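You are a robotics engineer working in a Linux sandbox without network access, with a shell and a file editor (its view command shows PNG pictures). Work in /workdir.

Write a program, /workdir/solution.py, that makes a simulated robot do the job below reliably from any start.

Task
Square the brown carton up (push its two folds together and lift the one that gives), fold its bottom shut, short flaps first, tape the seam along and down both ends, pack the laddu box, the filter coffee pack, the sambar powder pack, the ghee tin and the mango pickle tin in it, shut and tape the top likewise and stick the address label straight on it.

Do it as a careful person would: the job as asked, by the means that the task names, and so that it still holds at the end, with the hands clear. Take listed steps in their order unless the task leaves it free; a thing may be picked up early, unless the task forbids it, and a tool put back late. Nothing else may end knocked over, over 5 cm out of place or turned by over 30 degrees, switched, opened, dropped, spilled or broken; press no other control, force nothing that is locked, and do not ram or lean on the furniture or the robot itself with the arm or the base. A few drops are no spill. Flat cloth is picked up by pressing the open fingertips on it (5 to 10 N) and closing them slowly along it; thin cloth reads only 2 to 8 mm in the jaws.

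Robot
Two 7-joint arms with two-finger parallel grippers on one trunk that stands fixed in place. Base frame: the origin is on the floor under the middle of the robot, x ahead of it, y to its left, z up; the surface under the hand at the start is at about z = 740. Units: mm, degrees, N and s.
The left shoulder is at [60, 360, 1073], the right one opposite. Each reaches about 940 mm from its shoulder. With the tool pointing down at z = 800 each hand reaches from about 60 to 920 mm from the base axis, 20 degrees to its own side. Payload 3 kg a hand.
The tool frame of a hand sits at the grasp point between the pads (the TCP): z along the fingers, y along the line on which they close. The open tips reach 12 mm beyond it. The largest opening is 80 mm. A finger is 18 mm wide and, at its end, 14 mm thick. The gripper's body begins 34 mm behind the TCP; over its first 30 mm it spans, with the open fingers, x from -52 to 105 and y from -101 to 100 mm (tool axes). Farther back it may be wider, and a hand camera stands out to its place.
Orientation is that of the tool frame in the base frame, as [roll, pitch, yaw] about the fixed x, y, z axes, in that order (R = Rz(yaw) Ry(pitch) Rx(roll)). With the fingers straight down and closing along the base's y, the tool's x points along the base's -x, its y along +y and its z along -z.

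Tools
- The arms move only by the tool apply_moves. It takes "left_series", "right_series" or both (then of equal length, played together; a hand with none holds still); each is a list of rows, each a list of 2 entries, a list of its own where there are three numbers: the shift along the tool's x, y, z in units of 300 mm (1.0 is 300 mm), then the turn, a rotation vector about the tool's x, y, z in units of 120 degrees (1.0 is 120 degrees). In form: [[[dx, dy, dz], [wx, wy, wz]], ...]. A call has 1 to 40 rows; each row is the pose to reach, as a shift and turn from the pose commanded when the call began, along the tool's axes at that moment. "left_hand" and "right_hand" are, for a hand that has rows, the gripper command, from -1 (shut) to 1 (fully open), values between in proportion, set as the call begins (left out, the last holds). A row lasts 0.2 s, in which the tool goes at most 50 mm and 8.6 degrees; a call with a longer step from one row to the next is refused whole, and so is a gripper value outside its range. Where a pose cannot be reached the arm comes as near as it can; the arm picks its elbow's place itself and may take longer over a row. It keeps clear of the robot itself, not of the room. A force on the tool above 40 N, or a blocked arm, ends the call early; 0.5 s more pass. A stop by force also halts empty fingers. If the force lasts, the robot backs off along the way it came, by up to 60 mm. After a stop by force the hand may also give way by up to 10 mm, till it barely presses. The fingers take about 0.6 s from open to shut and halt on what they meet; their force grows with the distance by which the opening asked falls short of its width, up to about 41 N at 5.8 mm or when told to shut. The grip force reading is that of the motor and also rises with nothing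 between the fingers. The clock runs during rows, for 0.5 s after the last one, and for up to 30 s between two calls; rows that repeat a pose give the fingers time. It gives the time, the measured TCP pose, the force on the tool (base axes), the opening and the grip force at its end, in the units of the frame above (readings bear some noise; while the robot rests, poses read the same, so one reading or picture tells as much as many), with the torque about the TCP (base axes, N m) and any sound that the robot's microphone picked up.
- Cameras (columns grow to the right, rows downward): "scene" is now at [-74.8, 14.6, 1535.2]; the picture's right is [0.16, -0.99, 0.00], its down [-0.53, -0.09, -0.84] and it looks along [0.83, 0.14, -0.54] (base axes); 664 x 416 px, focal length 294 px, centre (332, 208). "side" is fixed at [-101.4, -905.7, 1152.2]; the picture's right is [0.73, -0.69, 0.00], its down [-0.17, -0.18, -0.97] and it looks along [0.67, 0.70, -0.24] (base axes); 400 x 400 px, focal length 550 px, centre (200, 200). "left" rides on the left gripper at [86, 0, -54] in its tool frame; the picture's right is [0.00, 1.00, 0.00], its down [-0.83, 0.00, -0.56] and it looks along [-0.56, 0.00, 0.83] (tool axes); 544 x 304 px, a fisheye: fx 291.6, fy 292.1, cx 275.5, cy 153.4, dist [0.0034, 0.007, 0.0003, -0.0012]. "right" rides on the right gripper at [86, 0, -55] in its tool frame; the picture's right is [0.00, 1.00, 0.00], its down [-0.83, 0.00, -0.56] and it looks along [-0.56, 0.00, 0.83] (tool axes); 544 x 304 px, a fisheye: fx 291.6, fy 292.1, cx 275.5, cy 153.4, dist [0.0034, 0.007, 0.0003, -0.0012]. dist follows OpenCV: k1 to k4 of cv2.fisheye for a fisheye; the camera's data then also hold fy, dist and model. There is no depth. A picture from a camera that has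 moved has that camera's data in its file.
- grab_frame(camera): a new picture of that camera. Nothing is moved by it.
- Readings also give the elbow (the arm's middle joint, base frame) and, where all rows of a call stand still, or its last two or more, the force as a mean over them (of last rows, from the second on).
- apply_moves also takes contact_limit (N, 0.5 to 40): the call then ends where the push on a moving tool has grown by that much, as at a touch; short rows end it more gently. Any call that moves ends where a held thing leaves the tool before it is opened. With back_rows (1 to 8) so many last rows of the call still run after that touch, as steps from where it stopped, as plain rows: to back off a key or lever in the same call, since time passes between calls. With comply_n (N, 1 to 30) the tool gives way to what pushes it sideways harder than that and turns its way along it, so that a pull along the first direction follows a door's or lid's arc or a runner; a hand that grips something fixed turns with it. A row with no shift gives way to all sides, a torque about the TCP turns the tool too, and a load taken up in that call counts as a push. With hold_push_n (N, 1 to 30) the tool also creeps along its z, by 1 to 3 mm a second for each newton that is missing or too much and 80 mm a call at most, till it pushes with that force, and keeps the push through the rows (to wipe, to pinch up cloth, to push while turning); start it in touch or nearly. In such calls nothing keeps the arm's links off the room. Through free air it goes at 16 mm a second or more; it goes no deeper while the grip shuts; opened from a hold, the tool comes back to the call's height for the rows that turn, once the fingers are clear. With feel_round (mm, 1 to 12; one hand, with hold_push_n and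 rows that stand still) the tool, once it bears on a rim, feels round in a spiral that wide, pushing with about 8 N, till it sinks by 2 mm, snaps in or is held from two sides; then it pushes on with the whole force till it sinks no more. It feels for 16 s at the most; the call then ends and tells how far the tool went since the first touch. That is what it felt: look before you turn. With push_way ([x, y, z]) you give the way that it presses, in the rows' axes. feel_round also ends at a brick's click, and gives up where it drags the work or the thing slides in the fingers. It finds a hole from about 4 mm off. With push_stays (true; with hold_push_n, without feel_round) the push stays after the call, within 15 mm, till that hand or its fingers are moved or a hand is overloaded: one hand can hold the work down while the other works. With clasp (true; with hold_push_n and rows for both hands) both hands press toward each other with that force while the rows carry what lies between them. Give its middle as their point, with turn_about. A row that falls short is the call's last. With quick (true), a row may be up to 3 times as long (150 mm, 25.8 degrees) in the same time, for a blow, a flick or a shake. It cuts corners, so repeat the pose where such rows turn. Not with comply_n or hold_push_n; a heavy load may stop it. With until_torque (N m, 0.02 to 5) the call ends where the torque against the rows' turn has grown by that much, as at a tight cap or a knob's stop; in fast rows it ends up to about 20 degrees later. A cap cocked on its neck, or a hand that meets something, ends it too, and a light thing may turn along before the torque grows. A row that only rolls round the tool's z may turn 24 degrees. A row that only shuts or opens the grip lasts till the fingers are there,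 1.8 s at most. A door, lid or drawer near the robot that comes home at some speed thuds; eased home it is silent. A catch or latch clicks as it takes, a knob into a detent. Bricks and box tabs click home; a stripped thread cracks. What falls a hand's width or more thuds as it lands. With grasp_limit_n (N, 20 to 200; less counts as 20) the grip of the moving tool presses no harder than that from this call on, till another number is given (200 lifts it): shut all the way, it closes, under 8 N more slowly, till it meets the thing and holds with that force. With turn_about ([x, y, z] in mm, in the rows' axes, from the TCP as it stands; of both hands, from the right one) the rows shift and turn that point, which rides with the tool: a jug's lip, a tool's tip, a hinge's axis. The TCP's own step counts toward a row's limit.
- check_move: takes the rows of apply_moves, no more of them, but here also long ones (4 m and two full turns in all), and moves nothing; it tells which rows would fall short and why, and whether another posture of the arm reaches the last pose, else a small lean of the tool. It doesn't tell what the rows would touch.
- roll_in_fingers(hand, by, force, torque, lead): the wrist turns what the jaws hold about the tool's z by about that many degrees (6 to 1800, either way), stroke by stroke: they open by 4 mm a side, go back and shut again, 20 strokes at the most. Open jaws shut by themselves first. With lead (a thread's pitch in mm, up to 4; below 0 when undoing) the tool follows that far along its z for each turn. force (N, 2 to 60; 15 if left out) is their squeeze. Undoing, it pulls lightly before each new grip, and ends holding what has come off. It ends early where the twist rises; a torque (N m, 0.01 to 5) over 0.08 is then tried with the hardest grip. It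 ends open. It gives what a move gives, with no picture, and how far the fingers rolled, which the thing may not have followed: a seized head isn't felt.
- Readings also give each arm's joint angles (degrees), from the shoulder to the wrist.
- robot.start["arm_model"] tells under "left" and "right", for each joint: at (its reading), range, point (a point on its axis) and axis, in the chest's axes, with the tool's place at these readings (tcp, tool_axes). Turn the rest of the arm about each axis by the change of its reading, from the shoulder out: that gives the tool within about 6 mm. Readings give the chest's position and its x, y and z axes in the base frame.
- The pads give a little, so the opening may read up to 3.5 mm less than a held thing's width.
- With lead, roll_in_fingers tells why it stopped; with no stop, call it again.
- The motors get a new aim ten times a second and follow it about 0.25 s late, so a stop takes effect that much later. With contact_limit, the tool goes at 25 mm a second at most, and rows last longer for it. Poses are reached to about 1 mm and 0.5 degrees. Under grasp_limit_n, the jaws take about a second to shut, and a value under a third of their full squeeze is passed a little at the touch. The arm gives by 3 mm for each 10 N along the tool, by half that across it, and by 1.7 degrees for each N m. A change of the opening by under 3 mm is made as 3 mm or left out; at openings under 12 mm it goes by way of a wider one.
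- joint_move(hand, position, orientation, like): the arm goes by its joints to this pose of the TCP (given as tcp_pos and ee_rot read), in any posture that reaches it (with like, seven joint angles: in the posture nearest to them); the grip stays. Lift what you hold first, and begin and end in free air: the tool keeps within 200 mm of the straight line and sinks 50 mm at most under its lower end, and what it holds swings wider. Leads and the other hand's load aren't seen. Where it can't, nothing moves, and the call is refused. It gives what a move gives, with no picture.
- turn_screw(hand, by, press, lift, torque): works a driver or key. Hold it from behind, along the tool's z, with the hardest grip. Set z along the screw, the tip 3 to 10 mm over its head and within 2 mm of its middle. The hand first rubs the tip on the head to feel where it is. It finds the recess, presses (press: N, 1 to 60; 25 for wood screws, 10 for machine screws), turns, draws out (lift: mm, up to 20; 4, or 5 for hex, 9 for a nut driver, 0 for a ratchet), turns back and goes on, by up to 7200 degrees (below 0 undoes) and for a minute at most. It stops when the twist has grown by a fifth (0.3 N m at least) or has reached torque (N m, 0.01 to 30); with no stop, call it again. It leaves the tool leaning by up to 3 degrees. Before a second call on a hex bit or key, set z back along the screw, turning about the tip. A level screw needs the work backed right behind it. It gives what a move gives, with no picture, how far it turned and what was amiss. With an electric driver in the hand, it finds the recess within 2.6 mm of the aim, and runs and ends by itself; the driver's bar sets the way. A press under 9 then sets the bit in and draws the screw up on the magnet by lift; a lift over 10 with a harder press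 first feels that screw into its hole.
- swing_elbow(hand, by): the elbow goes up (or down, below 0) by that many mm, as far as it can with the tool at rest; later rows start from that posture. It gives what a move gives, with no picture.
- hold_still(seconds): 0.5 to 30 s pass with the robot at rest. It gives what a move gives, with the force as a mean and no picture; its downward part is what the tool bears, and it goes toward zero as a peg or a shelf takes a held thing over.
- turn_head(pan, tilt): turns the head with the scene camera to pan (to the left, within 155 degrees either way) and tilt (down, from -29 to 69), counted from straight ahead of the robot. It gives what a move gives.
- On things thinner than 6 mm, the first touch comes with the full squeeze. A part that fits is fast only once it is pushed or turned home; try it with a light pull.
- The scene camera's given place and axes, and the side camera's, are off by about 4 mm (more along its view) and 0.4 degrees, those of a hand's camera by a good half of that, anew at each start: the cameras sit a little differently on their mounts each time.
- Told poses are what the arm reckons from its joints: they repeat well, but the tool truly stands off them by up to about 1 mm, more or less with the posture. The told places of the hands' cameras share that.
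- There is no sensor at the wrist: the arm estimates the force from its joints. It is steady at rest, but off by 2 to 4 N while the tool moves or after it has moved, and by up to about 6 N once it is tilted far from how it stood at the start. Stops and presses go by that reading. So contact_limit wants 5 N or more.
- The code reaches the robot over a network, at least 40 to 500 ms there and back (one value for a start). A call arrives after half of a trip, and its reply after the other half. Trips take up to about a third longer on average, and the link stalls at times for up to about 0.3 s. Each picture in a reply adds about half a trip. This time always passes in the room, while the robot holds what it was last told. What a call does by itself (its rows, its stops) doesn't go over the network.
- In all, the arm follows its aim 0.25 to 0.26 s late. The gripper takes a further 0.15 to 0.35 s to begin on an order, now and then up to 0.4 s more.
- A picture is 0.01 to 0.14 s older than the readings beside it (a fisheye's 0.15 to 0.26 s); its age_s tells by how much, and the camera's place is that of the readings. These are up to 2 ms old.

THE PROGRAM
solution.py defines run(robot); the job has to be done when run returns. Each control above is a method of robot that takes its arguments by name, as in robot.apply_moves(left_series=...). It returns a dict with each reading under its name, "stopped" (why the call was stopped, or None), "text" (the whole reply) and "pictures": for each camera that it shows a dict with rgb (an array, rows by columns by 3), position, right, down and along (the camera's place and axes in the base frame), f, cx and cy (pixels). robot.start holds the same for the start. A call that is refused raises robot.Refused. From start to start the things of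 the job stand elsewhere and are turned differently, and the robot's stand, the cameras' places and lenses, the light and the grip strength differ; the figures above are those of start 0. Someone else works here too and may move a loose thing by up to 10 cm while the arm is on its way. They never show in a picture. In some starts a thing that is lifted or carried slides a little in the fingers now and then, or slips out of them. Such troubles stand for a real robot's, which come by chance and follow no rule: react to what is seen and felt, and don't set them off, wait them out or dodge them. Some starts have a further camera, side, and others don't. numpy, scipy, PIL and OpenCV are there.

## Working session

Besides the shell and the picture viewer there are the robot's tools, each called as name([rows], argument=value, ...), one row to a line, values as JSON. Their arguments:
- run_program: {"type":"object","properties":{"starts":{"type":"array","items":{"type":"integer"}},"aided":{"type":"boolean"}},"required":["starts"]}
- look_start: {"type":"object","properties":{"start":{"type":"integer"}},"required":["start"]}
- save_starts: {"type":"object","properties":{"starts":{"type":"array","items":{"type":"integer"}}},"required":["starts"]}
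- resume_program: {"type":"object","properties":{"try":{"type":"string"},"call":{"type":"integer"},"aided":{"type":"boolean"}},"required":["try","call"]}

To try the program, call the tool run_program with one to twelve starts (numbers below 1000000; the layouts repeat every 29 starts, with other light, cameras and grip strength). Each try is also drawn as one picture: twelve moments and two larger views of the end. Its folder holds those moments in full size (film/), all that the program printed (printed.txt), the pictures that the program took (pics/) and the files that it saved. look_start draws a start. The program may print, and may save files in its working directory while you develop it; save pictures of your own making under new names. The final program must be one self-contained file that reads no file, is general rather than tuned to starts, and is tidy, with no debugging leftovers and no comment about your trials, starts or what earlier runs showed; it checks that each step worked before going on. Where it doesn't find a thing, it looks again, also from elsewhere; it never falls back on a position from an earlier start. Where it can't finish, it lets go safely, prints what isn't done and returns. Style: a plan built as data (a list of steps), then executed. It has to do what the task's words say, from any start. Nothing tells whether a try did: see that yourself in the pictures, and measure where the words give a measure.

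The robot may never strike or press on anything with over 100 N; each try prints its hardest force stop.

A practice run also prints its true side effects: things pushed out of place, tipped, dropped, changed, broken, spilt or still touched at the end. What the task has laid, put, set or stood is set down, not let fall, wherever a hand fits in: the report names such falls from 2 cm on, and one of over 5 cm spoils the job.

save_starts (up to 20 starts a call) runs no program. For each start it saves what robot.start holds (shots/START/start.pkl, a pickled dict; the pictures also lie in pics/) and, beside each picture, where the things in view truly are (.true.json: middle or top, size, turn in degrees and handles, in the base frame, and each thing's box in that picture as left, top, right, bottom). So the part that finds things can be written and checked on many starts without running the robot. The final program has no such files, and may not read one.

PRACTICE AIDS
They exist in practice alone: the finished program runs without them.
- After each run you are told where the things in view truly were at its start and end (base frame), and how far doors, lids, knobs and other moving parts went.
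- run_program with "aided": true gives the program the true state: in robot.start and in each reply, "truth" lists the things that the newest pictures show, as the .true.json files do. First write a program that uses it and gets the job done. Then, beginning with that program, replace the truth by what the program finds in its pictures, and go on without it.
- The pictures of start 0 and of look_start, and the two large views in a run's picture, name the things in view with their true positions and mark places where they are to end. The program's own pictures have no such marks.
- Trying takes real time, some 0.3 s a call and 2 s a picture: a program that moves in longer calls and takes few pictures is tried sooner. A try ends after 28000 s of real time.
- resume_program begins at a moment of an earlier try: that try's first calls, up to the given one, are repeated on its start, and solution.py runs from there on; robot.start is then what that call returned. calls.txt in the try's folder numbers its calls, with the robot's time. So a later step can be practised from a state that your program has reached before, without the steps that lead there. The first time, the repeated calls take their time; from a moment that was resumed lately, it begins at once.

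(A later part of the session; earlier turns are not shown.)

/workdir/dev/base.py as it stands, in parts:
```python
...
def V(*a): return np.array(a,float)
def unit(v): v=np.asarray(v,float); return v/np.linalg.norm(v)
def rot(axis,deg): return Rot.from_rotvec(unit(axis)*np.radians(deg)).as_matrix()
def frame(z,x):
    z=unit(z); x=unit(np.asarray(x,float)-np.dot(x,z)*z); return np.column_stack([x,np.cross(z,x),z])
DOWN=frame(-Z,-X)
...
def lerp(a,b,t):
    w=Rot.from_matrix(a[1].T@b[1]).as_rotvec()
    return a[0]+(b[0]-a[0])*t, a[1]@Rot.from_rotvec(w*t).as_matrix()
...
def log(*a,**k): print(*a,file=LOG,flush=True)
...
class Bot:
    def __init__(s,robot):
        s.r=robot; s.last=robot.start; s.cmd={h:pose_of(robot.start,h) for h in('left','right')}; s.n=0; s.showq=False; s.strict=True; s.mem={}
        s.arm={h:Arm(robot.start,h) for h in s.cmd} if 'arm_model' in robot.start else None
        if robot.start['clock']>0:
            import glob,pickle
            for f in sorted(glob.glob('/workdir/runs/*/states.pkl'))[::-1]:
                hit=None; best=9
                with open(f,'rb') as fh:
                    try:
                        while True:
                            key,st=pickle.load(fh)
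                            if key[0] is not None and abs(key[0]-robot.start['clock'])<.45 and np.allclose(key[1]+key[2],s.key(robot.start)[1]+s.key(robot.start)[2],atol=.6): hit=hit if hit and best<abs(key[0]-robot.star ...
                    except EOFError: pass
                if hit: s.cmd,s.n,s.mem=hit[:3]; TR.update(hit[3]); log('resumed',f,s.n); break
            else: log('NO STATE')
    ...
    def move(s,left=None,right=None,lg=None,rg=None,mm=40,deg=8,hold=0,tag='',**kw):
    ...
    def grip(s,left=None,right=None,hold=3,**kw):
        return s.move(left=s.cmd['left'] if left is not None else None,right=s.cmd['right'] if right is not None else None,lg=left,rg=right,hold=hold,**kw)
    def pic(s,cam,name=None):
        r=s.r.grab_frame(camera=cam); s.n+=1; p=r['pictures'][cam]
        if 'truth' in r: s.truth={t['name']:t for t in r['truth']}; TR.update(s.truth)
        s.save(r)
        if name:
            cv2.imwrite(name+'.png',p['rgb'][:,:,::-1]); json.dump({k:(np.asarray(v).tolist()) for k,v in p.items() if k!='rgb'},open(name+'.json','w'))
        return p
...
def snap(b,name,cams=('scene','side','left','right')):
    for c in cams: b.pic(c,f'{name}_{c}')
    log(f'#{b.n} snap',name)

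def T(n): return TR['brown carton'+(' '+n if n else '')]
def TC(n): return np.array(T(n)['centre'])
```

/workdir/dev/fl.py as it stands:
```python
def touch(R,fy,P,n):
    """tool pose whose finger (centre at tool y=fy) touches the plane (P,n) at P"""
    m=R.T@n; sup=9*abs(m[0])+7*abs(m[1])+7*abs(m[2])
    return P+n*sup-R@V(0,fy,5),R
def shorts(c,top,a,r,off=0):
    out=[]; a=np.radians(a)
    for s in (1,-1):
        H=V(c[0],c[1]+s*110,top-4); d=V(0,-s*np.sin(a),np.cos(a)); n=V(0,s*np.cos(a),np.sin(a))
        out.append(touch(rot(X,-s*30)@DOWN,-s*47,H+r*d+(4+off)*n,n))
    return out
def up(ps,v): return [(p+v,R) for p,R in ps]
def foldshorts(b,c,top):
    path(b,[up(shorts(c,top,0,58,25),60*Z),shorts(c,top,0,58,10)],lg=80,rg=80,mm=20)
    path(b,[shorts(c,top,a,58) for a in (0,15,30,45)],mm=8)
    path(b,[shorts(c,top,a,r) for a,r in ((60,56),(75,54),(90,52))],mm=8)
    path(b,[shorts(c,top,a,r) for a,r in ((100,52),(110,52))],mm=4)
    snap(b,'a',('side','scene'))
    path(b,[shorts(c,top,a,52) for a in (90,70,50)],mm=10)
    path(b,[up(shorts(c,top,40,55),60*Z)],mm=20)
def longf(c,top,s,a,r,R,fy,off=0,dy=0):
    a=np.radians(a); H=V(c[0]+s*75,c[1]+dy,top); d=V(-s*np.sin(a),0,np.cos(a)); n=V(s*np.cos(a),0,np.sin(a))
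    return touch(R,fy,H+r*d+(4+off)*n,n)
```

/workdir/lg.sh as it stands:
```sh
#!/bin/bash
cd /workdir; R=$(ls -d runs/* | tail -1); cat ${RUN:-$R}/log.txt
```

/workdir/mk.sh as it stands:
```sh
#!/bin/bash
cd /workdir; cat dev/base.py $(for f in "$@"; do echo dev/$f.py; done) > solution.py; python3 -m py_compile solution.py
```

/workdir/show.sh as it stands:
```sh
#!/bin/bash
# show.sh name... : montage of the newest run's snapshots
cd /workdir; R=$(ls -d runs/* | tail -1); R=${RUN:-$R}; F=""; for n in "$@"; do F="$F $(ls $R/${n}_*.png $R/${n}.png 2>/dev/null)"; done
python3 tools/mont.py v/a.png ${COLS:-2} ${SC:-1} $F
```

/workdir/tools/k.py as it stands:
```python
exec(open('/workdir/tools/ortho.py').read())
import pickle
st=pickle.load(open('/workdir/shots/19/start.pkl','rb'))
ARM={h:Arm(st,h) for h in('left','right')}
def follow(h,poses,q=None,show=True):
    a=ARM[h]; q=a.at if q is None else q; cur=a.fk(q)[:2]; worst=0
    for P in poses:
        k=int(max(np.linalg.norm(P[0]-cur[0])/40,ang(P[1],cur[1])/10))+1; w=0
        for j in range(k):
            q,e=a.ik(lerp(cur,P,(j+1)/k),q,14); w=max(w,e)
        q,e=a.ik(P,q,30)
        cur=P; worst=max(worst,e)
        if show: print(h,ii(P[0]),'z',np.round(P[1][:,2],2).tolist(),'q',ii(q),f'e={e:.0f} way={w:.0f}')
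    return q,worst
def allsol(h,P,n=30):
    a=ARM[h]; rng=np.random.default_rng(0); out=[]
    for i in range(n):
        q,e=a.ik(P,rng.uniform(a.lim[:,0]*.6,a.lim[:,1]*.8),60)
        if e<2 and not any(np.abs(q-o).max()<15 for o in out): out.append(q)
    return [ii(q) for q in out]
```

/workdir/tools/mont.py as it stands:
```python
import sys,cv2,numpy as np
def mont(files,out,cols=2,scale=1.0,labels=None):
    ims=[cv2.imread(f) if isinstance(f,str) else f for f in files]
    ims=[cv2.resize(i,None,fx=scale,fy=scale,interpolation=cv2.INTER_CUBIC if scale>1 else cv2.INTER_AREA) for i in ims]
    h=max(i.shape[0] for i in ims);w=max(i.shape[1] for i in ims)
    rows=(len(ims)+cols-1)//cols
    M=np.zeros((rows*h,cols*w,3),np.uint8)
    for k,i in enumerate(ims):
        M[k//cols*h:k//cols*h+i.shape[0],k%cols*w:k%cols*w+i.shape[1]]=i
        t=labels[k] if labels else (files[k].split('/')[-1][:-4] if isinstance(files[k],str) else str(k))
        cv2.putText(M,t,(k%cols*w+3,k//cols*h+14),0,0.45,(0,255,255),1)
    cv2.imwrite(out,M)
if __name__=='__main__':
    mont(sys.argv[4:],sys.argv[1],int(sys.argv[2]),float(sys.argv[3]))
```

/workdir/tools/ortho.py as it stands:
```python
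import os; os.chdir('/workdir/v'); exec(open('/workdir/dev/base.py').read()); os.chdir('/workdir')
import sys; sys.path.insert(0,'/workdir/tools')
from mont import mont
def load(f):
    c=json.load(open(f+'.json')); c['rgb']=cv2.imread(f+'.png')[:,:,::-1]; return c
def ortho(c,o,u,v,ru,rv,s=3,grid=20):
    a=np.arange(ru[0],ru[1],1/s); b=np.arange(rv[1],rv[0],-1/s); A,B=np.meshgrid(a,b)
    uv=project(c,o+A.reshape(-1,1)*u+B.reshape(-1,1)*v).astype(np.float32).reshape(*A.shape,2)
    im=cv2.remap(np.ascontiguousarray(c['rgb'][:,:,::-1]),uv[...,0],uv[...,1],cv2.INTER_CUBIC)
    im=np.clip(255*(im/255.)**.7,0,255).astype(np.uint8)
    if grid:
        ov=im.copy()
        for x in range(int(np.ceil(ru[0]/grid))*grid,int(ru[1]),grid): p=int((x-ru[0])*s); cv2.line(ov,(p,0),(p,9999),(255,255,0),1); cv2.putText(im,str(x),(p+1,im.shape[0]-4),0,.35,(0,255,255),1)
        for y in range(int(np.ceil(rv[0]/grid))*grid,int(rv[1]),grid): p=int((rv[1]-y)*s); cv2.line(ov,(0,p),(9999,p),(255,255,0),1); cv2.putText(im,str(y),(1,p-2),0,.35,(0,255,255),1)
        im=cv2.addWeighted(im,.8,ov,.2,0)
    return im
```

resume_program(try="runs/020_start19", call=39, aided=true)

```text
start 19: the program ran to its end; ended at 90 s after 14 calls; force stops 0; side effects: none; picture: runs/021_start19/film.png
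truly, at the start (base frame, mm): brown carton middle [715.0, -65.0, 742.0], turned -90.0 degrees; laddu box middle [630.0, 240.0, 757.0], turned 2.0 degrees; brown carton inside top [670.0, -65.0, 818.0], turned -90.0 degrees; filter coffee pack middle [630.0, 130.0, 758.0], turned 2.0 degrees; sambar powder pack middle [775.0, 240.0, 755.0], turned 2.0 degrees; ghee tin middle [755.0, 135.0, 760.0], turned -90.0 degrees; mango pickle tin middle [850.0, 135.0, 760.0], turned -90.0 degrees; address label middle [920.0, -310.0, 815.0], turned -90.0 degrees; brown carton back bottom flap middle [626.0, -215.0, 751.0], turned to 0.0 degrees (shut 90.0, open 0.0); brown carton right bottom flap middle [630.0, -250.0, 744.0], turned to -0.0 degrees (shut 90.0, open 0.0); brown carton back wall middle [715.0, -215.0, 751.0], turned to 178.0 degrees (shut 90.0, open 0.0); brown carton right wall middle [715.0, -251.0, 744.0], turned to 2.0 degrees (shut 90.0, open 0.0); brown carton back top flap middle [804.0, -215.0, 751.0], turned to 0.0 degrees (shut 90.0, open 0.0); brown carton front bottom flap middle [626.0, -65.0, 742.0], turned to 0.0 degrees (shut 90.0, open 0.0); brown carton left bottom flap middle [630.0, -30.0, 748.0], turned to 0.0 degrees (shut 90.0, open 0.0); red tape gun middle [744.0, -496.0, 769.0], turned 10.0 degrees
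truly, at the end (base frame, mm): brown carton middle [681.0, -120.0, 866.0], turned -90.0 degrees; laddu box middle [630.0, 240.0, 757.0], turned 2.0 degrees; brown carton inside top [758.0, -120.0, 911.0], turned -90.0 degrees; filter coffee pack middle [630.0, 130.0, 758.0], turned 2.0 degrees; sambar powder pack middle [775.0, 240.0, 755.0], turned 2.0 degrees; ghee tin middle [755.0, 135.0, 760.0], turned -90.0 degrees; mango pickle tin middle [850.0, 135.0, 760.0], turned -90.0 degrees; address label middle [920.0, -310.0, 815.0], turned -90.0 degrees; brown carton front bottom flap middle [681.0, -120.0, 955.0], turned to -0.4 degrees (shut 90.0, open 0.0); brown carton back bottom flap middle [834.0, -126.0, 955.0], turned to 0.8 degrees (shut 90.0, open 0.0); brown carton right bottom flap middle [759.0, -204.0, 935.0], turned to 54.6 degrees (shut 90.0, open 0.0); brown carton left bottom flap middle [756.0, -42.0, 936.0], turned to 53.6 degrees (shut 90.0, open 0.0); brown carton front top flap middle [682.0, -120.0, 778.0], turned to 1.1 degrees (shut 90.0, open 0.0); brown carton right wall middle [758.0, -235.0, 866.0], turned to 87.5 degrees (shut 90.0, open 0.0); brown carton left wall middle [757.0, -11.0, 866.0], turned to 87.5 degrees (shut 90.0, open 0.0); brown carton back wall middle [834.0, -126.0, 866.0], turned to 92.5 degrees (shut 90.0, open 0.0)
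truly, parts that move: brown carton back bottom flap turns from 90 (shut) to 0 (open) degrees: 0 at the start, 0 to 5.3 on the way, 0.8 at the end; brown carton right bottom flap turns from 90 (shut) to 0 (open) degrees: -0 at the start, -0 to 106 on the way, 54.6 at the end; brown carton back wall turns from 90 (shut) to 0 (open) degrees: 178 at the start, 89.8 to 178 on the way, 92.5 at the end; brown carton right wall turns from 90 (shut) to 0 (open) degrees: 2 at the start, 2 to 90.4 on the way, 87.5 at the end; brown carton back top flap turns from 90 (shut) to 0 (open) degrees: 0 at the start, 0 to 8 on the way, 8 at the end; brown carton front bottom flap turns from 90 (shut) to 0 (open) degrees: 0 at the start, -0.4 to 10.5 on the way, -0.4 at the end; brown carton left bottom flap turns from 90 (shut) to 0 (open) degrees: 0 at the start, 0 to 104.5 on the way, 53.6 at the end; brown carton left wall turns from 90 (shut) to 0 (open) degrees: 90.3 at the start, 87.4 to 90.4 on the way, 87.5 at the end
```

```bash
cd /workdir; tail -3 runs/020_start19/calls.txt; ./lg.sh; COLS=4 SC=.9 ./show.sh a b
```

```text
39 74.0 s apply_moves
40 74.2 s grab_frame
41 74.3 s grab_frame
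resumed /workdir/runs/020_start19/states.pkl 43
#44  L[595,-126,986] w30.2 q[4,37,51,104,-96,54,107] | C[621, -124, 866] y-90 t90 lbf=88 lw=89 rbf=87 
#45  L[603,-125,986] | C[621, -124, 866] y-90 t90 lbf=88 lw=89 rbf=87 
#46  L[614,-125,986] e[-1,1,2]/0 F[-3,1,2] | C[622, -123, 868] y-90 t91 fbf=6 lbf=88 lw=88 rbf=88 
#47  L[625,-125,982] F[-2,-1,4] | C[628, -121, 874] y-90 t93 btf=1 fbf=8 lbf=89 lw=87 rbf=89 
#48  L[638,-126,974] e[-2,0,2]/0 F[-6,1,2] | C[638, -121, 880] y-90 t95 btf=4 fbf=10 lbf=90 lw=87 rbf=90 
#49  L[647,-126,965] e[-3,0,2]/0 F[-5,2,3] | C[648, -121, 883] y-90 t97 btf=8 fbf=10 lbf=92 lw=87 rbf=93 
#50  L[655,-126,952] e[-3,0,3]/0 F[-8,2,4] | C[659, -121, 887] y-90 t100 bbf=2 fbf=6 ftf=1 lbf=93 lw=87 rbf=94 
#51  L[658,-127,940] e[-5,-1,4]/0 F[-11,2,6] | C[665, -121, 888] y-90 t100 bbf=5 ftf=1 lbf=93 lw=87 rbf=94 
#53 snap a
#54  L[658,-128,939] e[-6,-2,7]/1 F[-9,3,9] | C[665, -121, 887] y-90 t100 bbf=5 ftf=1 lbf=93 lw=87 rbf=94 
#55  R[739,-130,1029] | C[681, -120, 866] y-90 t90 ftf=1 lbf=54 lw=88 rbf=55 
#57 snap b
```

View /workdir/v/a.png

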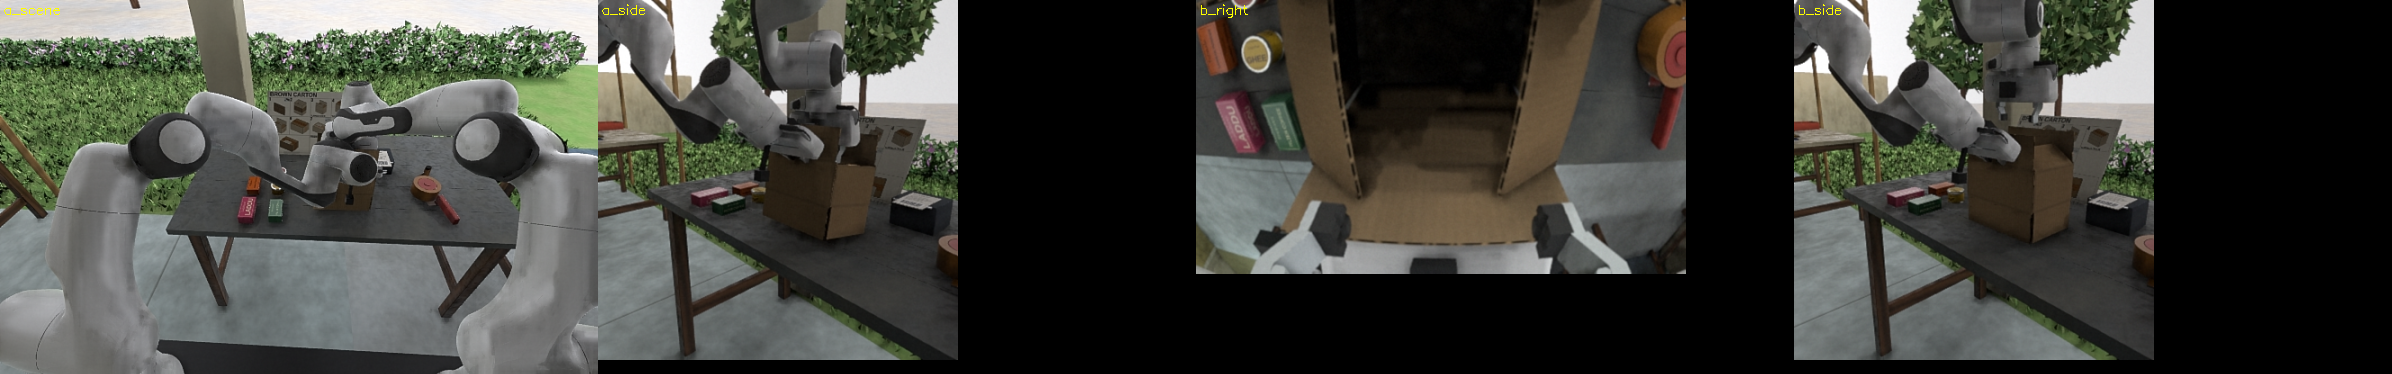

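```bash
cd /workdir; cat >> dev/fl.py <<'EOF'
def endpinch(c,top,s,a,out=0,r=62,side=1,roll0=180):
    """long flap on side s (+1 far), folded by a; hand at the end `side`"""
    Q=rot(Y,-s*a); H=V(c[0]+s*75,c[1]+side*(110-6+out),top)
    return H+Q@V(s*2,0,r),Q@rot(Y,roll0)@frame(-side*Y,-Z)
EOF
cat > dev/e7.py <<'EOF'
def run(robot):
    b=Bot(robot); c=V(697,-126,0); top=916.5; b.showq=True
    E=lambda s,a,o=0: endpinch(c,top-1,s,a,o)
    b.move(left=[(V(620,120,1030),rot(X,-45)@rot(Z,60)@DOWN),E(-1,0,60),E(-1,0,30)],lg=30); b.showq=False
    b.move(left=E(-1,0),mm=10); b.grip(left=0)
    for a in (10,30,50,68): b.move(left=[E(-1,x) for x in (a-10,a-5,a)],mm=8)
    snap(b,'a',('side','scene'))
    b.move(left=E(-1,38),mm=8); b.grip(left=16); b.move(left=E(-1,38,40),mm=10)
    P,Q=b.cmd['right']
    b.move(right=(P+100*Z,Q),mm=15)
    b.move(right=[(V(700,-300,1070),rot(Z,90)@DOWN),(V(650,-400,1080),DOWN)],left=[E(-1,0,50),E(1,0,40)],lg=30)
    b.move(left=E(1,0),mm=10); b.grip(left=0)
    for a in (10,30,50,68): b.move(left=[E(1,x) for x in (a-10,a-5,a)],mm=8)
    snap(b,'b',('side','scene'))
    b.move(left=E(1,38),mm=8); b.grip(left=16); b.move(left=E(1,38,40),mm=10)
EOF
./mk.sh sq fl e7
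```

```text
(no output)
```

resume_program(try="runs/020_start19", call=39, aided=true)

```text
start 19: the program ran to its end; ended at 114 s after 25 calls; force stops 0; side effects: none; picture: runs/022_start19/film.png
truly, at the start (base frame, mm): brown carton middle [715.0, -65.0, 742.0], turned -90.0 degrees; laddu box middle [630.0, 240.0, 757.0], turned 2.0 degrees; brown carton inside top [670.0, -65.0, 818.0], turned -90.0 degrees; filter coffee pack middle [630.0, 130.0, 758.0], turned 2.0 degrees; sambar powder pack middle [775.0, 240.0, 755.0], turned 2.0 degrees; ghee tin middle [755.0, 135.0, 760.0], turned -90.0 degrees; mango pickle tin middle [850.0, 135.0, 760.0], turned -90.0 degrees; address label middle [920.0, -310.0, 815.0], turned -90.0 degrees; brown carton back bottom flap middle [626.0, -215.0, 751.0], turned to 0.0 degrees (shut 90.0, open 0.0); brown carton right bottom flap middle [630.0, -250.0, 744.0], turned to -0.0 degrees (shut 90.0, open 0.0); brown carton back wall middle [715.0, -215.0, 751.0], turned to 178.0 degrees (shut 90.0, open 0.0); brown carton right wall middle [715.0, -251.0, 744.0], turned to 2.0 degrees (shut 90.0, open 0.0); brown carton back top flap middle [804.0, -215.0, 751.0], turned to 0.0 degrees (shut 90.0, open 0.0); brown carton front bottom flap middle [626.0, -65.0, 742.0], turned to 0.0 degrees (shut 90.0, open 0.0); brown carton left bottom flap middle [630.0, -30.0, 748.0], turned to 0.0 degrees (shut 90.0, open 0.0); red tape gun middle [744.0, -496.0, 769.0], turned 10.0 degrees
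truly, at the end (base frame, mm): brown carton middle [620.0, -125.0, 866.0], turned -89.0 degrees; laddu box middle [630.0, 240.0, 757.0], turned 2.0 degrees; brown carton inside top [696.0, -124.0, 911.0], turned -89.0 degrees; filter coffee pack middle [630.0, 130.0, 758.0], turned 2.0 degrees; sambar powder pack middle [775.0, 240.0, 755.0], turned 2.0 degrees; ghee tin middle [755.0, 135.0, 760.0], turned -90.0 degrees; mango pickle tin middle [850.0, 135.0, 760.0], turned -90.0 degrees; address label middle [920.0, -310.0, 815.0], turned -90.0 degrees; brown carton left bottom flap middle [695.0, -50.0, 917.0], turned to 84.1 degrees (shut 90.0, open 0.0); brown carton left wall middle [694.0, -12.0, 866.0], turned to 89.5 degrees (shut 90.0, open 0.0); brown carton back bottom flap middle [753.0, -124.0, 950.0], turned to 31.3 degrees (shut 90.0, open 0.0); brown carton front bottom flap middle [636.0, -125.0, 952.0], turned to 24.7 degrees (shut 90.0, open 0.0); brown carton back wall middle [773.0, -123.0, 866.0], turned to 90.5 degrees (shut 90.0, open 0.0); brown carton left top flap middle [694.0, -12.0, 782.0], turned to -0.0 degrees (shut 90.0, open 0.0); brown carton right bottom flap middle [698.0, -198.0, 916.0], turned to 85.3 degrees (shut 90.0, open 0.0); brown carton back top flap middle [773.0, -123.0, 778.0], turned to 0.7 degrees (shut 90.0, open 0.0)
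truly, parts that move: brown carton back bottom flap turns from 90 (shut) to 0 (open) degrees: 0 at the start, 0 to 67 on the way, 31.3 at the end; brown carton right bottom flap turns from 90 (shut) to 0 (open) degrees: -0 at the start, -0 to 88.4 on the way, 85.3 at the end; brown carton back wall turns from 90 (shut) to 0 (open) degrees: 178 at the start, 90.1 to 178 on the way, 90.5 at the end; brown carton right wall turns from 90 (shut) to 0 (open) degrees: 2 at the start, 2 to 89.2 on the way, 88.9 at the end; brown carton back top flap turns from 90 (shut) to 0 (open) degrees: 0 at the start, -0.1 to 0.7 on the way, 0.7 at the end; brown carton front bottom flap turns from 90 (shut) to 0 (open) degrees: 0 at the start, 0 to 67.2 on the way, 24.7 at the end; brown carton left bottom flap turns from 90 (shut) to 0 (open) degrees: 0 at the start, 0 to 88.6 on the way, 84.1 at the end; brown carton left wall turns from 90 (shut) to 0 (open) degrees: 88.8 at the start, 88.7 to 89.9 on the way, 89.5 at the end
```

```bash
cd /workdir; ./lg.sh; COLS=4 SC=.8 ./show.sh a b
```

```text
resumed /workdir/runs/020_start19/states.pkl 43
#44  L[620,9,978] w30.2 q[-28,43,51,112,82,57,35] | C[621, -124, 866] y-90 t90 lbf=88 lw=89 rbf=87 
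#45  L[620,-21,977] | C[621, -124, 866] y-90 t90 lbf=88 lw=89 rbf=88 
#46  L[620,-21,978] w2.7 | C[621, -124, 866] y-90 t90 lbf=88 lw=89 rbf=88 
#47  L[630,-21,977] | C[621, -124, 867] y-90 t90 fbf=9 lbf=88 lw=89 rbf=88 
#48  L[651,-21,970] F[-4,0,2] | C[621, -124, 867] y-90 t90 fbf=29 lbf=88 lw=89 rbf=88 
#49  L[668,-22,958] | C[622, -124, 867] y-90 t90 fbf=49 lbf=88 lw=89 rbf=88 
#50  L[678,-21,941] F[-2,-1,3] | C[622, -124, 867] y-90 t90 fbf=67 lbf=89 lw=89 rbf=88 
#52 snap a
#53  L[658,-21,966] | C[621, -124, 867] y-90 t90 fbf=38 lbf=88 lw=89 rbf=87 
#54  L[658,-21,966] w15.7 | C[622, -125, 866] y-90 t90 fbf=32 lbf=88 lw=89 rbf=87 
#55  L[659,20,966] | C[622, -124, 866] y-90 t90 fbf=33 lbf=88 lw=89 rbf=88 
#56  R[740,-130,1029] | C[621, -124, 866] y-90 t90 fbf=30 lbf=86 lw=89 rbf=83 
#57  L[774,20,977] w29.6 R[650,-400,1080] | C[621, -124, 866] y-90 t90 fbf=30 lbf=86 lw=89 rbf=83 
#58  L[774,-21,977] | C[621, -124, 866] y-90 t90 fbf=30 lbf=86 lw=89 rbf=83 
#59  L[774,-21,978] w2.9 | C[621, -125, 866] y-90 t90 fbf=30 lbf=86 lw=89 rbf=83 
#60  L[763,-20,977] | C[620, -125, 866] y-90 t90 bbf=9 fbf=29 lbf=86 lw=89 rbf=83 
#61  L[743,-20,973] e[0,2,3]/1 F[0,-1,6] | C[618, -126, 866] y-90 t89 bbf=27 fbf=25 lbf=84 lw=90 rbf=84 
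#62  L[725,-21,958] | C[618, -126, 867] y-90 t89 bbf=48 fbf=25 lbf=86 lw=89 rbf=87 
#63  L[716,-22,941] F[1,-2,2] | C[618, -126, 866] y-90 t90 bbf=67 fbf=25 lbf=88 lw=89 rbf=88 
#65 snap b
#66  L[735,-21,965] F[2,-2,0] | C[619, -126, 866] y-90 t90 bbf=38 fbf=25 lbf=85 lw=89 rbf=86 
#67  L[735,-21,965] w15.9 | C[619, -126, 866] y-90 t90 bbf=32 fbf=25 lbf=84 lw=90 rbf=86 
#68  L[736,19,966] F[-1,-2,-2] | C[620, -125, 866] y-89 t90 bbf=31 fbf=25 lbf=84 lw=90 rbf=85 
```

View /workdir/v/a.png

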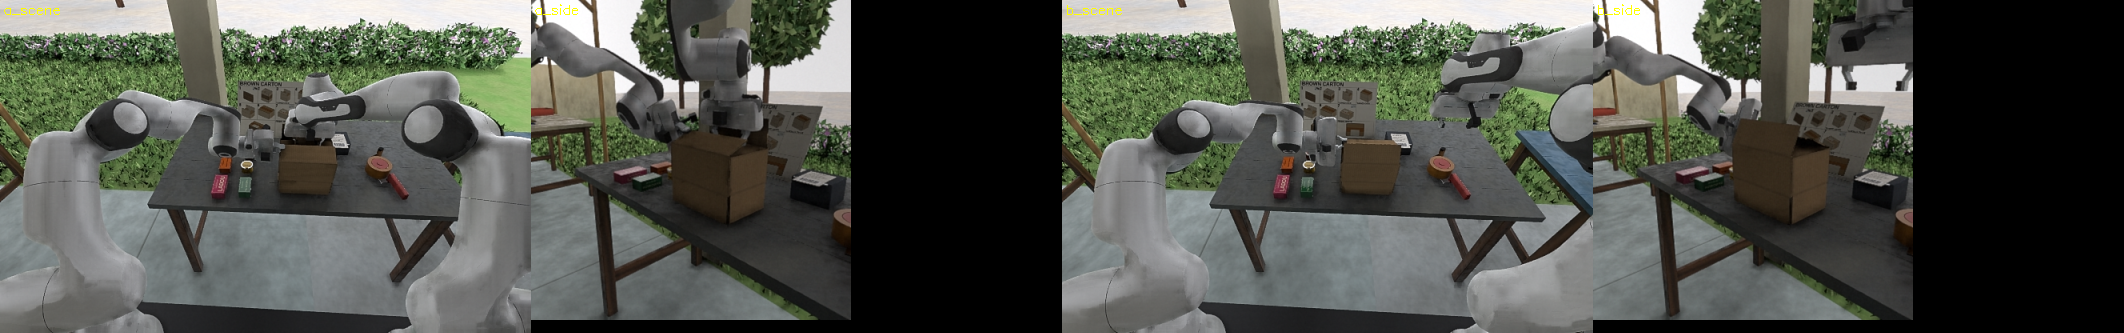

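```bash
cd /workdir; sed -i 's/hit=hit if hit and best<abs/hit=hit if hit and best<=abs/' dev/base.py; tail -4 runs/022_start19/calls.txt
cat >> dev/fl.py <<'EOF'
GU=58
def gun(c,nose,pitch,g=10):
    n=unit(nose); u=n*np.cos(np.radians(pitch))-Z*np.sin(np.radians(pitch)); R=frame(np.cross(Z,n),-u)
    return c-R@V(-(237-GU),-35,0),R@rot(Y,-g)
def about(P,c,yaw,to=None):
    Q=rot(Z,yaw); c=V(c[0],c[1],0); to=c if to is None else V(to[0],to[1],0)
    return to+Q@(P[0]-c),Q@P[1]
def holder(c,top,yaw,h):
    R=rot(X,55)@frame(-Y,-Z)
    return about(touch(R,0,V(c[0],c[1]+85,top+4+h),Z),c,yaw)
EOF
cat > dev/e7.py <<'EOF'
def run(robot):
    b=Bot(robot); c=V(696,-125,0); top=916.5; b.showq=True; yaw=-15; c2=V(675,-115,0)
    E=lambda s,a,o=0: about(endpinch(c,top-1,s,a,o),c,yaw,c2)
    b.move(left=E(1,38),mm=8,deg=3); b.grip(left=16); b.move(left=E(1,38,40),mm=10)
    c=(TC('left wall')+TC('right wall'))/2; yaw=T('')['yaw']+90; log(c,yaw); b.mem.update(c=c,yaw=yaw)
    H=lambda h: holder(c,top,yaw,h)
    p,R=b.cmd['left']
    b.move(left=[(p+V(0,10,80),R),(H(130)[0]+V(0,30,0),lerp((p,R),H(0),.5)[1]),H(110),H(70)],lg=80); b.showq=False
    b.move(left=H(60),mm=4); b.move(left=H(50),lg=62,mm=3); b.move(left=H(35),lg=50,mm=5); b.move(left=H(0),mm=6); b.move(left=H(-3),mm=2)
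    u=rot(Z,10)@X; P=V(655,-530,769)+GU*u; R=frame(-Z,-u)@rot(Y,-10)
    b.move(right=(P+100*Z,R),rg=50); b.move(right=(P,R),mm=15); b.grip(right=0); b.pic('right','a_right')
    b.move(right=(P+200*Z,R),mm=20); b.showq=True
    n=rot(Z,yaw)@-Y; cc=V(c[0],c[1],top+4+12)
    b.move(right=[(V(680,-420,1080),rot(Z,-15)@rot(X,-50)@R),gun(cc+170*n+20*Z,n,85)],deg=6)
    snap(b,'b',('side','scene','left'))
EOF
./mk.sh sq fl e7
```

```text
61 108.6 s grab_frame
62 110.3 s apply_moves
63 112.2 s apply_moves
64 113.7 s apply_moves
```

resume_program(try="runs/022_start19", call=62, aided=true)

```text
start 19: the program crashed; ended at 119 s after 8 calls; force stops 0; side effects: none; picture: runs/023_start19/film.png
truly, at the start (base frame, mm): brown carton middle [715.0, -65.0, 742.0], turned -90.0 degrees; laddu box middle [630.0, 240.0, 757.0], turned 2.0 degrees; brown carton inside top [670.0, -65.0, 818.0], turned -90.0 degrees; filter coffee pack middle [630.0, 130.0, 758.0], turned 2.0 degrees; sambar powder pack middle [775.0, 240.0, 755.0], turned 2.0 degrees; ghee tin middle [755.0, 135.0, 760.0], turned -90.0 degrees; mango pickle tin middle [850.0, 135.0, 760.0], turned -90.0 degrees; address label middle [920.0, -310.0, 815.0], turned -90.0 degrees; brown carton back bottom flap middle [626.0, -215.0, 751.0], turned to 0.0 degrees (shut 90.0, open 0.0); brown carton right bottom flap middle [630.0, -250.0, 744.0], turned to -0.0 degrees (shut 90.0, open 0.0); brown carton back wall middle [715.0, -215.0, 751.0], turned to 178.0 degrees (shut 90.0, open 0.0); brown carton right wall middle [715.0, -251.0, 744.0], turned to 2.0 degrees (shut 90.0, open 0.0); brown carton back top flap middle [804.0, -215.0, 751.0], turned to 0.0 degrees (shut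 90.0, open 0.0); brown carton front bottom flap middle [626.0, -65.0, 742.0], turned to 0.0 degrees (shut 90.0, open 0.0); brown carton left bottom flap middle [630.0, -30.0, 748.0], turned to 0.0 degrees (shut 90.0, open 0.0); red tape gun middle [744.0, -496.0, 769.0], turned 10.0 degrees
truly, at the end (base frame, mm): brown carton middle [600.0, -95.0, 866.0], turned -104.0 degrees; laddu box middle [630.0, 240.0, 757.0], turned 2.0 degrees; brown carton inside top [675.0, -113.0, 911.0], turned -104.0 degrees; filter coffee pack middle [630.0, 130.0, 758.0], turned 2.0 degrees; sambar powder pack middle [775.0, 240.0, 755.0], turned 2.0 degrees; ghee tin middle [755.0, 135.0, 760.0], turned -90.0 degrees; mango pickle tin middle [850.0, 135.0, 760.0], turned -90.0 degrees; address label middle [920.0, -310.0, 815.0], turned -90.0 degrees; brown carton left bottom flap middle [692.0, -42.0, 917.0], turned to 84.1 degrees (shut 90.0, open 0.0); brown carton back bottom flap middle [730.0, -128.0, 950.0], turned to 31.3 degrees (shut 90.0, open 0.0); brown carton front bottom flap middle [616.0, -99.0, 952.0], turned to 24.7 degrees (shut 90.0, open 0.0); brown carton left wall middle [702.0, -5.0, 866.0], turned to 89.5 degrees (shut 90.0, open 0.0); brown carton back wall middle [749.0, -133.0, 866.0], turned to 90.5 degrees (shut 90.0, open 0.0); brown carton right bottom flap middle [657.0, -185.0, 916.0], turned to 85.3 degrees (shut 90.0, open 0.0); brown carton right wall middle [648.0, -222.0, 866.0], turned to 89.5 degrees (shut 90.0, open 0.0); brown carton left top flap middle [702.0, -5.0, 782.0], turned to -0.0 degrees (shut 90.0, open 0.0)
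truly, parts that move: brown carton back bottom flap turns from 90 (shut) to 0 (open) degrees: 0 at the start, 0 to 67 on the way, 31.3 at the end; brown carton right bottom flap turns from 90 (shut) to 0 (open) degrees: -0 at the start, -0 to 88.4 on the way, 85.3 at the end; brown carton back wall turns from 90 (shut) to 0 (open) degrees: 178 at the start, 90.1 to 178 on the way, 90.5 at the end; brown carton right wall turns from 90 (shut) to 0 (open) degrees: 2 at the start, 2 to 89.5 on the way, 89.5 at the end; brown carton back top flap turns from 90 (shut) to 0 (open) degrees: 0 at the start, -0.1 to 0.7 on the way, 0.7 at the end; brown carton front bottom flap turns from 90 (shut) to 0 (open) degrees: 0 at the start, 0 to 67.2 on the way, 24.7 at the end; brown carton left bottom flap turns from 90 (shut) to 0 (open) degrees: 0 at the start, 0 to 88.6 on the way, 84.1 at the end; brown carton left wall turns from 90 (shut) to 0 (open) degrees: 88.8 at the start, 88.7 to 89.9 on the way, 89.5 at the end
Traceback (most recent call last):
  File "solution.py", line 228, in run
    b.move(left=[(p+V(0,10,80),R),(H(130)[0]+V(0,30,0),lerp((p,R),H(0),.5)[1]),H(110),H(70)],lg=80); b.showq=False
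    ~~~~~~^^^^^^^^^^^^^^^^^^^^^^^^^^^^^^^^^^^^^^^^^^^^^^^^^^^^^^^^^^^^^^^^^^^^^^^^^^^^^^^^^^^^^^^^^
  File "solution.py", line 73, in move
    if 'out of reach' in r['text'] and s.strict: snap(s,'fail'); raise SystemError('reach')
                                                                 ^^^^^^^^^^^^^^^^^^^^^^^^^^
SystemError: reach
```

```bash
cd /workdir; ./lg.sh; COLS=4 SC=.8 ./show.sh a b fail
```

```text
resumed /workdir/runs/022_start19/states.pkl 66
#67  L[739,-24,966] F[0,-5,0] q[-8,68,41,64,56,74,23] | C[600, -96, 867] y-105 t90 bbf=37 fbf=25 lbf=85 lw=89 rbf=86 
#68  L[739,-24,966] F[0,-4,0] w15.9 q[-8,68,41,64,56,74,23] | C[600, -96, 866] y-105 t90 bbf=32 fbf=25 lbf=84 lw=90 rbf=86 
#69  L[750,15,965] q[-11,68,40,63,55,77,23] | C[600, -95, 866] y-104 t90 bbf=31 fbf=25 lbf=84 lw=90 rbf=85 
[ 700. -121.  866.] -14.0
#70  L[727,4,1059] e[6,40,54]/91 w80.0 q[3,77,48,22,25,103,-1] | C[600, -95, 866] y-104 t90 bbf=31 fbf=25 lbf=84 lw=90 rbf=85 
    ['left hand out of reach, approached as far as the arm can: row 11 (row 11: the arm is stretched; short by 3.0 mm and 4.0 degrees)']
#74 snap fail
```

View /workdir/v/a.png

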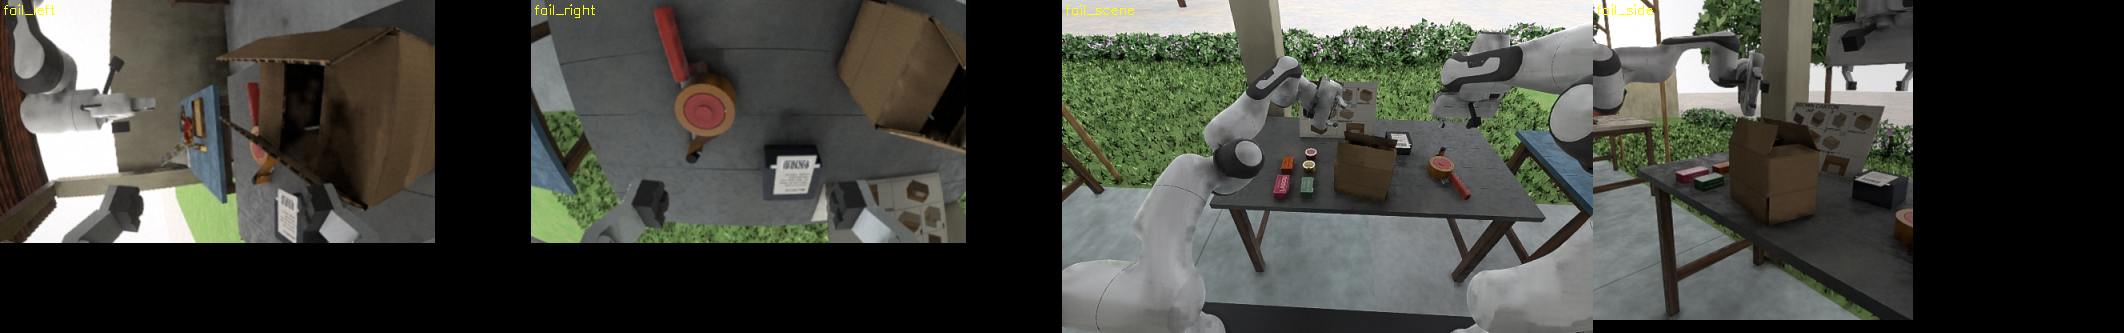

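```bash
cd /workdir; cat >> dev/fl.py <<'EOF'
def W(side,tilt,roll,yaw=0): return rot(Z,yaw)@rot(X,side*tilt)@rot(Y,roll)@frame(-side*Y,-Z)
EOF
cat > dev/e7.py <<'EOF'
def run(robot):
    b=Bot(robot); top=916.5; b.showq=True
    c=V(675,-113,0); yaw=-14; b.mem.update(c=c,yaw=yaw)
    H=lambda h: holder(c,top,yaw,h)
    p,R=b.cmd['left']
    b.move(left=[(p+V(-30,10,50),W(1,20,120,yaw)),(H(130)[0]+V(0,30,0),W(1,45,60,yaw)),H(110),H(70)],lg=80); b.showq=False
    b.move(left=H(60),mm=4); b.move(left=H(50),lg=62,mm=3); b.move(left=H(35),lg=50,mm=5); b.move(left=H(0),mm=6); b.move(left=H(-3),mm=2)
    u=rot(Z,10)@X; P=V(655,-530,769)+GU*u; R=frame(-Z,-u)@rot(Y,-10)
    b.move(right=(P+100*Z,R),rg=50); b.move(right=(P,R),mm=15); b.grip(right=0); b.pic('right','a_right')
    b.move(right=(P+200*Z,R),mm=20); b.showq=True
    n=rot(Z,yaw)@-Y; cc=V(c[0],c[1],top+4+12)
    b.move(right=[(V(680,-420,1080),rot(Z,-15)@rot(X,-50)@R),gun(cc+170*n+20*Z,n,85)],deg=6)
    snap(b,'b',('side','scene','left'))
EOF
./mk.sh sq fl e7
cat > /tmp/t.py <<'EOF'
exec(open('/workdir/tools/k.py').read()); exec(open('/workdir/dev/fl.py').read())
u=rot(Z,10)@X; P=V(655,-530,769)+GU*u; R=frame(-Z,-u)@rot(Y,-10); yaw=-14
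n=rot(Z,yaw)@-Y; cc=V(675,-113,932)
follow('right',[(P+200*Z,R),(V(680,-420,1080),rot(Z,-15)@rot(X,-50)@R),gun(cc+170*n+20*Z,n,85)])
follow('right',[(P+200*Z,R),(V(640,-400,1080),rot(Z,-90)@R),(V(640,-400,1080),rot(Z,-45)@rot(Y,-45)@rot(Z,-55)@R),gun(cc+170*n+20*Z,n,20),gun(cc+170*n+20*Z,n,85)])
EOF
python3 /tmp/t.py
```

```text
right [712,-520,969] z [0.17, 0.03, -0.98] q [-12,23,-3,105,8,43,-30] e=0 way=0
right [680,-420,1080] z [-0.03, -0.75, -0.66] q [9,17,-1,100,-49,79,25] e=0 way=0
right [629,-297,1133] z [0.95, -0.25, -0.17] q [8,-12,1,138,-134,34,-41] e=0 way=0
right [712,-520,969] z [0.17, 0.03, -0.98] q [-12,23,-3,105,8,43,-30] e=0 way=0
right [640,-400,1080] z [0.03, -0.17, -0.98] q [0,4,-1,112,-11,62,84] e=0 way=0
right [640,-400,1080] z [0.47, -0.64, -0.61] q [1,-2,3,129,-71,45,119] e=83 way=83
right [672,-126,1046] z [0.92, -0.4, -0.06] q [-19,25,56,124,-124,80,119] e=377 way=399
right [629,-297,1133] z [0.95, -0.25, -0.17] q [-74,99,98,152,-164,96,119] e=470 way=467
```

resume_program(try="runs/023_start19", call=65, aided=true)

```text
start 19: the program ran to its end; ended at 148 s after 15 calls; force stops 1, the hardest at 46 N; side effects: parcel back bottom is still touched; parcel front bottom is still touched; parcel gun is still touched; picture: runs/024_start19/film.png
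truly, at the start (base frame, mm): brown carton middle [715.0, -65.0, 742.0], turned -90.0 degrees; laddu box middle [630.0, 240.0, 757.0], turned 2.0 degrees; brown carton inside top [670.0, -65.0, 818.0], turned -90.0 degrees; filter coffee pack middle [630.0, 130.0, 758.0], turned 2.0 degrees; sambar powder pack middle [775.0, 240.0, 755.0], turned 2.0 degrees; ghee tin middle [755.0, 135.0, 760.0], turned -90.0 degrees; mango pickle tin middle [850.0, 135.0, 760.0], turned -90.0 degrees; address label middle [920.0, -310.0, 815.0], turned -90.0 degrees; brown carton back bottom flap middle [626.0, -215.0, 751.0], turned to 0.0 degrees (shut 90.0, open 0.0); brown carton right bottom flap middle [630.0, -250.0, 744.0], turned to -0.0 degrees (shut 90.0, open 0.0); brown carton back wall middle [715.0, -215.0, 751.0], turned to 178.0 degrees (shut 90.0, open 0.0); brown carton right wall middle [715.0, -251.0, 744.0], turned to 2.0 degrees (shut 90.0, open 0.0); brown carton back top flap middle [804.0, -215.0, 751.0], turned to 0.0 degrees (shut 90.0, open 0.0); brown carton front bottom flap middle [626.0, -65.0, 742.0], turned to 0.0 degrees (shut 90.0, open 0.0); brown carton left bottom flap middle [630.0, -30.0, 748.0], turned to 0.0 degrees (shut 90.0, open 0.0); red tape gun middle [744.0, -496.0, 769.0], turned 10.0 degrees
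truly, at the end (base frame, mm): brown carton middle [579.0, -90.0, 865.0], turned -103.0 degrees; laddu box middle [630.0, 240.0, 757.0], turned 2.0 degrees; brown carton inside top [653.0, -108.0, 910.0], turned -103.0 degrees; filter coffee pack middle [630.0, 130.0, 758.0], turned 2.0 degrees; sambar powder pack middle [775.0, 240.0, 755.0], turned 2.0 degrees; ghee tin middle [755.0, 135.0, 760.0], turned -90.0 degrees; mango pickle tin middle [850.0, 135.0, 760.0], turned -90.0 degrees; address label middle [920.0, -310.0, 815.0], turned -90.0 degrees; brown carton left bottom flap middle [670.0, -37.0, 913.0], turned to 89.4 degrees (shut 90.0, open 0.0); red tape gun middle [624.0, -317.0, 1101.0], turned -98.0 degrees; brown carton left wall middle [680.0, 0.0, 866.0], turned to 89.8 degrees (shut 90.0, open 0.0); brown carton back bottom flap middle [691.0, -118.0, 925.0], turned to 78.0 degrees (shut 90.0, open 0.0); brown carton front bottom flap middle [616.0, -99.0, 919.0], turned to 85.8 degrees (shut 90.0, open 0.0); brown carton back wall middle [728.0, -127.0, 866.0], turned to 90.2 degrees (shut 90.0, open 0.0); brown carton left top flap middle [680.0, 0.0, 781.0], turned to -0.0 degrees (shut 90.0, open 0.0); brown carton right bottom flap middle [636.0, -180.0, 913.0], turned to 89.4 degrees (shut 90.0, open 0.0)
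truly, parts that move: brown carton back bottom flap turns from 90 (shut) to 0 (open) degrees: 0 at the start, 0 to 78 on the way, 78 at the end; brown carton right bottom flap turns from 90 (shut) to 0 (open) degrees: -0 at the start, -0 to 89.4 on the way, 89.4 at the end; brown carton back wall turns from 90 (shut) to 0 (open) degrees: 178 at the start, 90.1 to 178 on the way, 90.2 at the end; brown carton right wall turns from 90 (shut) to 0 (open) degrees: 2 at the start, 2 to 89.9 on the way, 89.9 at the end; brown carton back top flap turns from 90 (shut) to 0 (open) degrees: 0 at the start, -0.5 to 0.7 on the way, -0.5 at the end; brown carton front bottom flap turns from 90 (shut) to 0 (open) degrees: 0 at the start, 0 to 85.8 on the way, 85.8 at the end; brown carton left bottom flap turns from 90 (shut) to 0 (open) degrees: 0 at the start, 0 to 89.4 on the way, 89.4 at the end; brown carton left wall turns from 90 (shut) to 0 (open) degrees: 89.3 at the start, 89.3 to 89.9 on the way, 89.8 at the end
```

```bash
cd /workdir; ./lg.sh; COLS=4 SC=.8 ./show.sh a b fail
```

```text
resumed /workdir/runs/023_start19/states.pkl 69
#70  L[696,-27,1006] w80.0 q[-8,45,45,82,6,55,-82] | C[600, -95, 866] y-104 t90 bbf=31 fbf=25 lbf=84 lw=90 rbf=85 
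#71  L[697,-26,998] e[0,1,2]/0 F[-1,1,6] | C[596, -94, 866] y-104 t89 bbf=30 fbf=30 lbf=84 lw=90 rbf=84 
#72  L[697,-26,994] e[1,2,9]/1 F[-1,0,15] w61.0 | C[599, -95, 866] y-104 t90 bbf=35 fbf=35 lbf=85 lw=90 rbf=85 
#73  L[699,-27,989] e[3,1,18]/1 F[-1,1,31] w47.3 | C[601, -95, 866] y-104 t90 bbf=42 fbf=40 lbf=86 lw=90 rbf=86 
#74  L[701,-26,988] e[5,2,53]/1 F[0,2,6] | C[598, -93, 866] y-104 t90 bbf=40 fbf=44 lbf=86 lw=90 rbf=86 stopped in row 3 (left hand): the force on the tool passed its limit at 46 
#75  L[699,-27,940] e[2,0,7]/2 F[2,2,17] | C[579, -90, 865] y-103 t90 bbf=76 fbf=86 lbf=89 lw=90 rbf=89 
#76  R[713,-520,869] w50.1 | C[579, -90, 865] y-103 t90 bbf=77 fbf=86 lbf=89 lw=90 rbf=89 
#77  R[713,-520,769] | C[579, -90, 865] y-103 t90 bbf=77 fbf=86 lbf=89 lw=90 rbf=89 
#78  R[713,-520,770] w22.0 | C[579, -90, 865] y-103 t90 bbf=78 fbf=86 lbf=89 lw=90 rbf=89 
#80  R[712,-520,968] F[0,-1,-6] | C[579, -90, 865] y-103 t90 bbf=78 fbf=86 lbf=89 lw=90 rbf=89 
#81  R[629,-298,1135] F[-3,0,-5] q[11,-12,-1,138,-135,34,-40] | C[579, -90, 865] y-103 t90 bbf=78 fbf=86 lbf=89 lw=90 rbf=89 
#84 snap b
```

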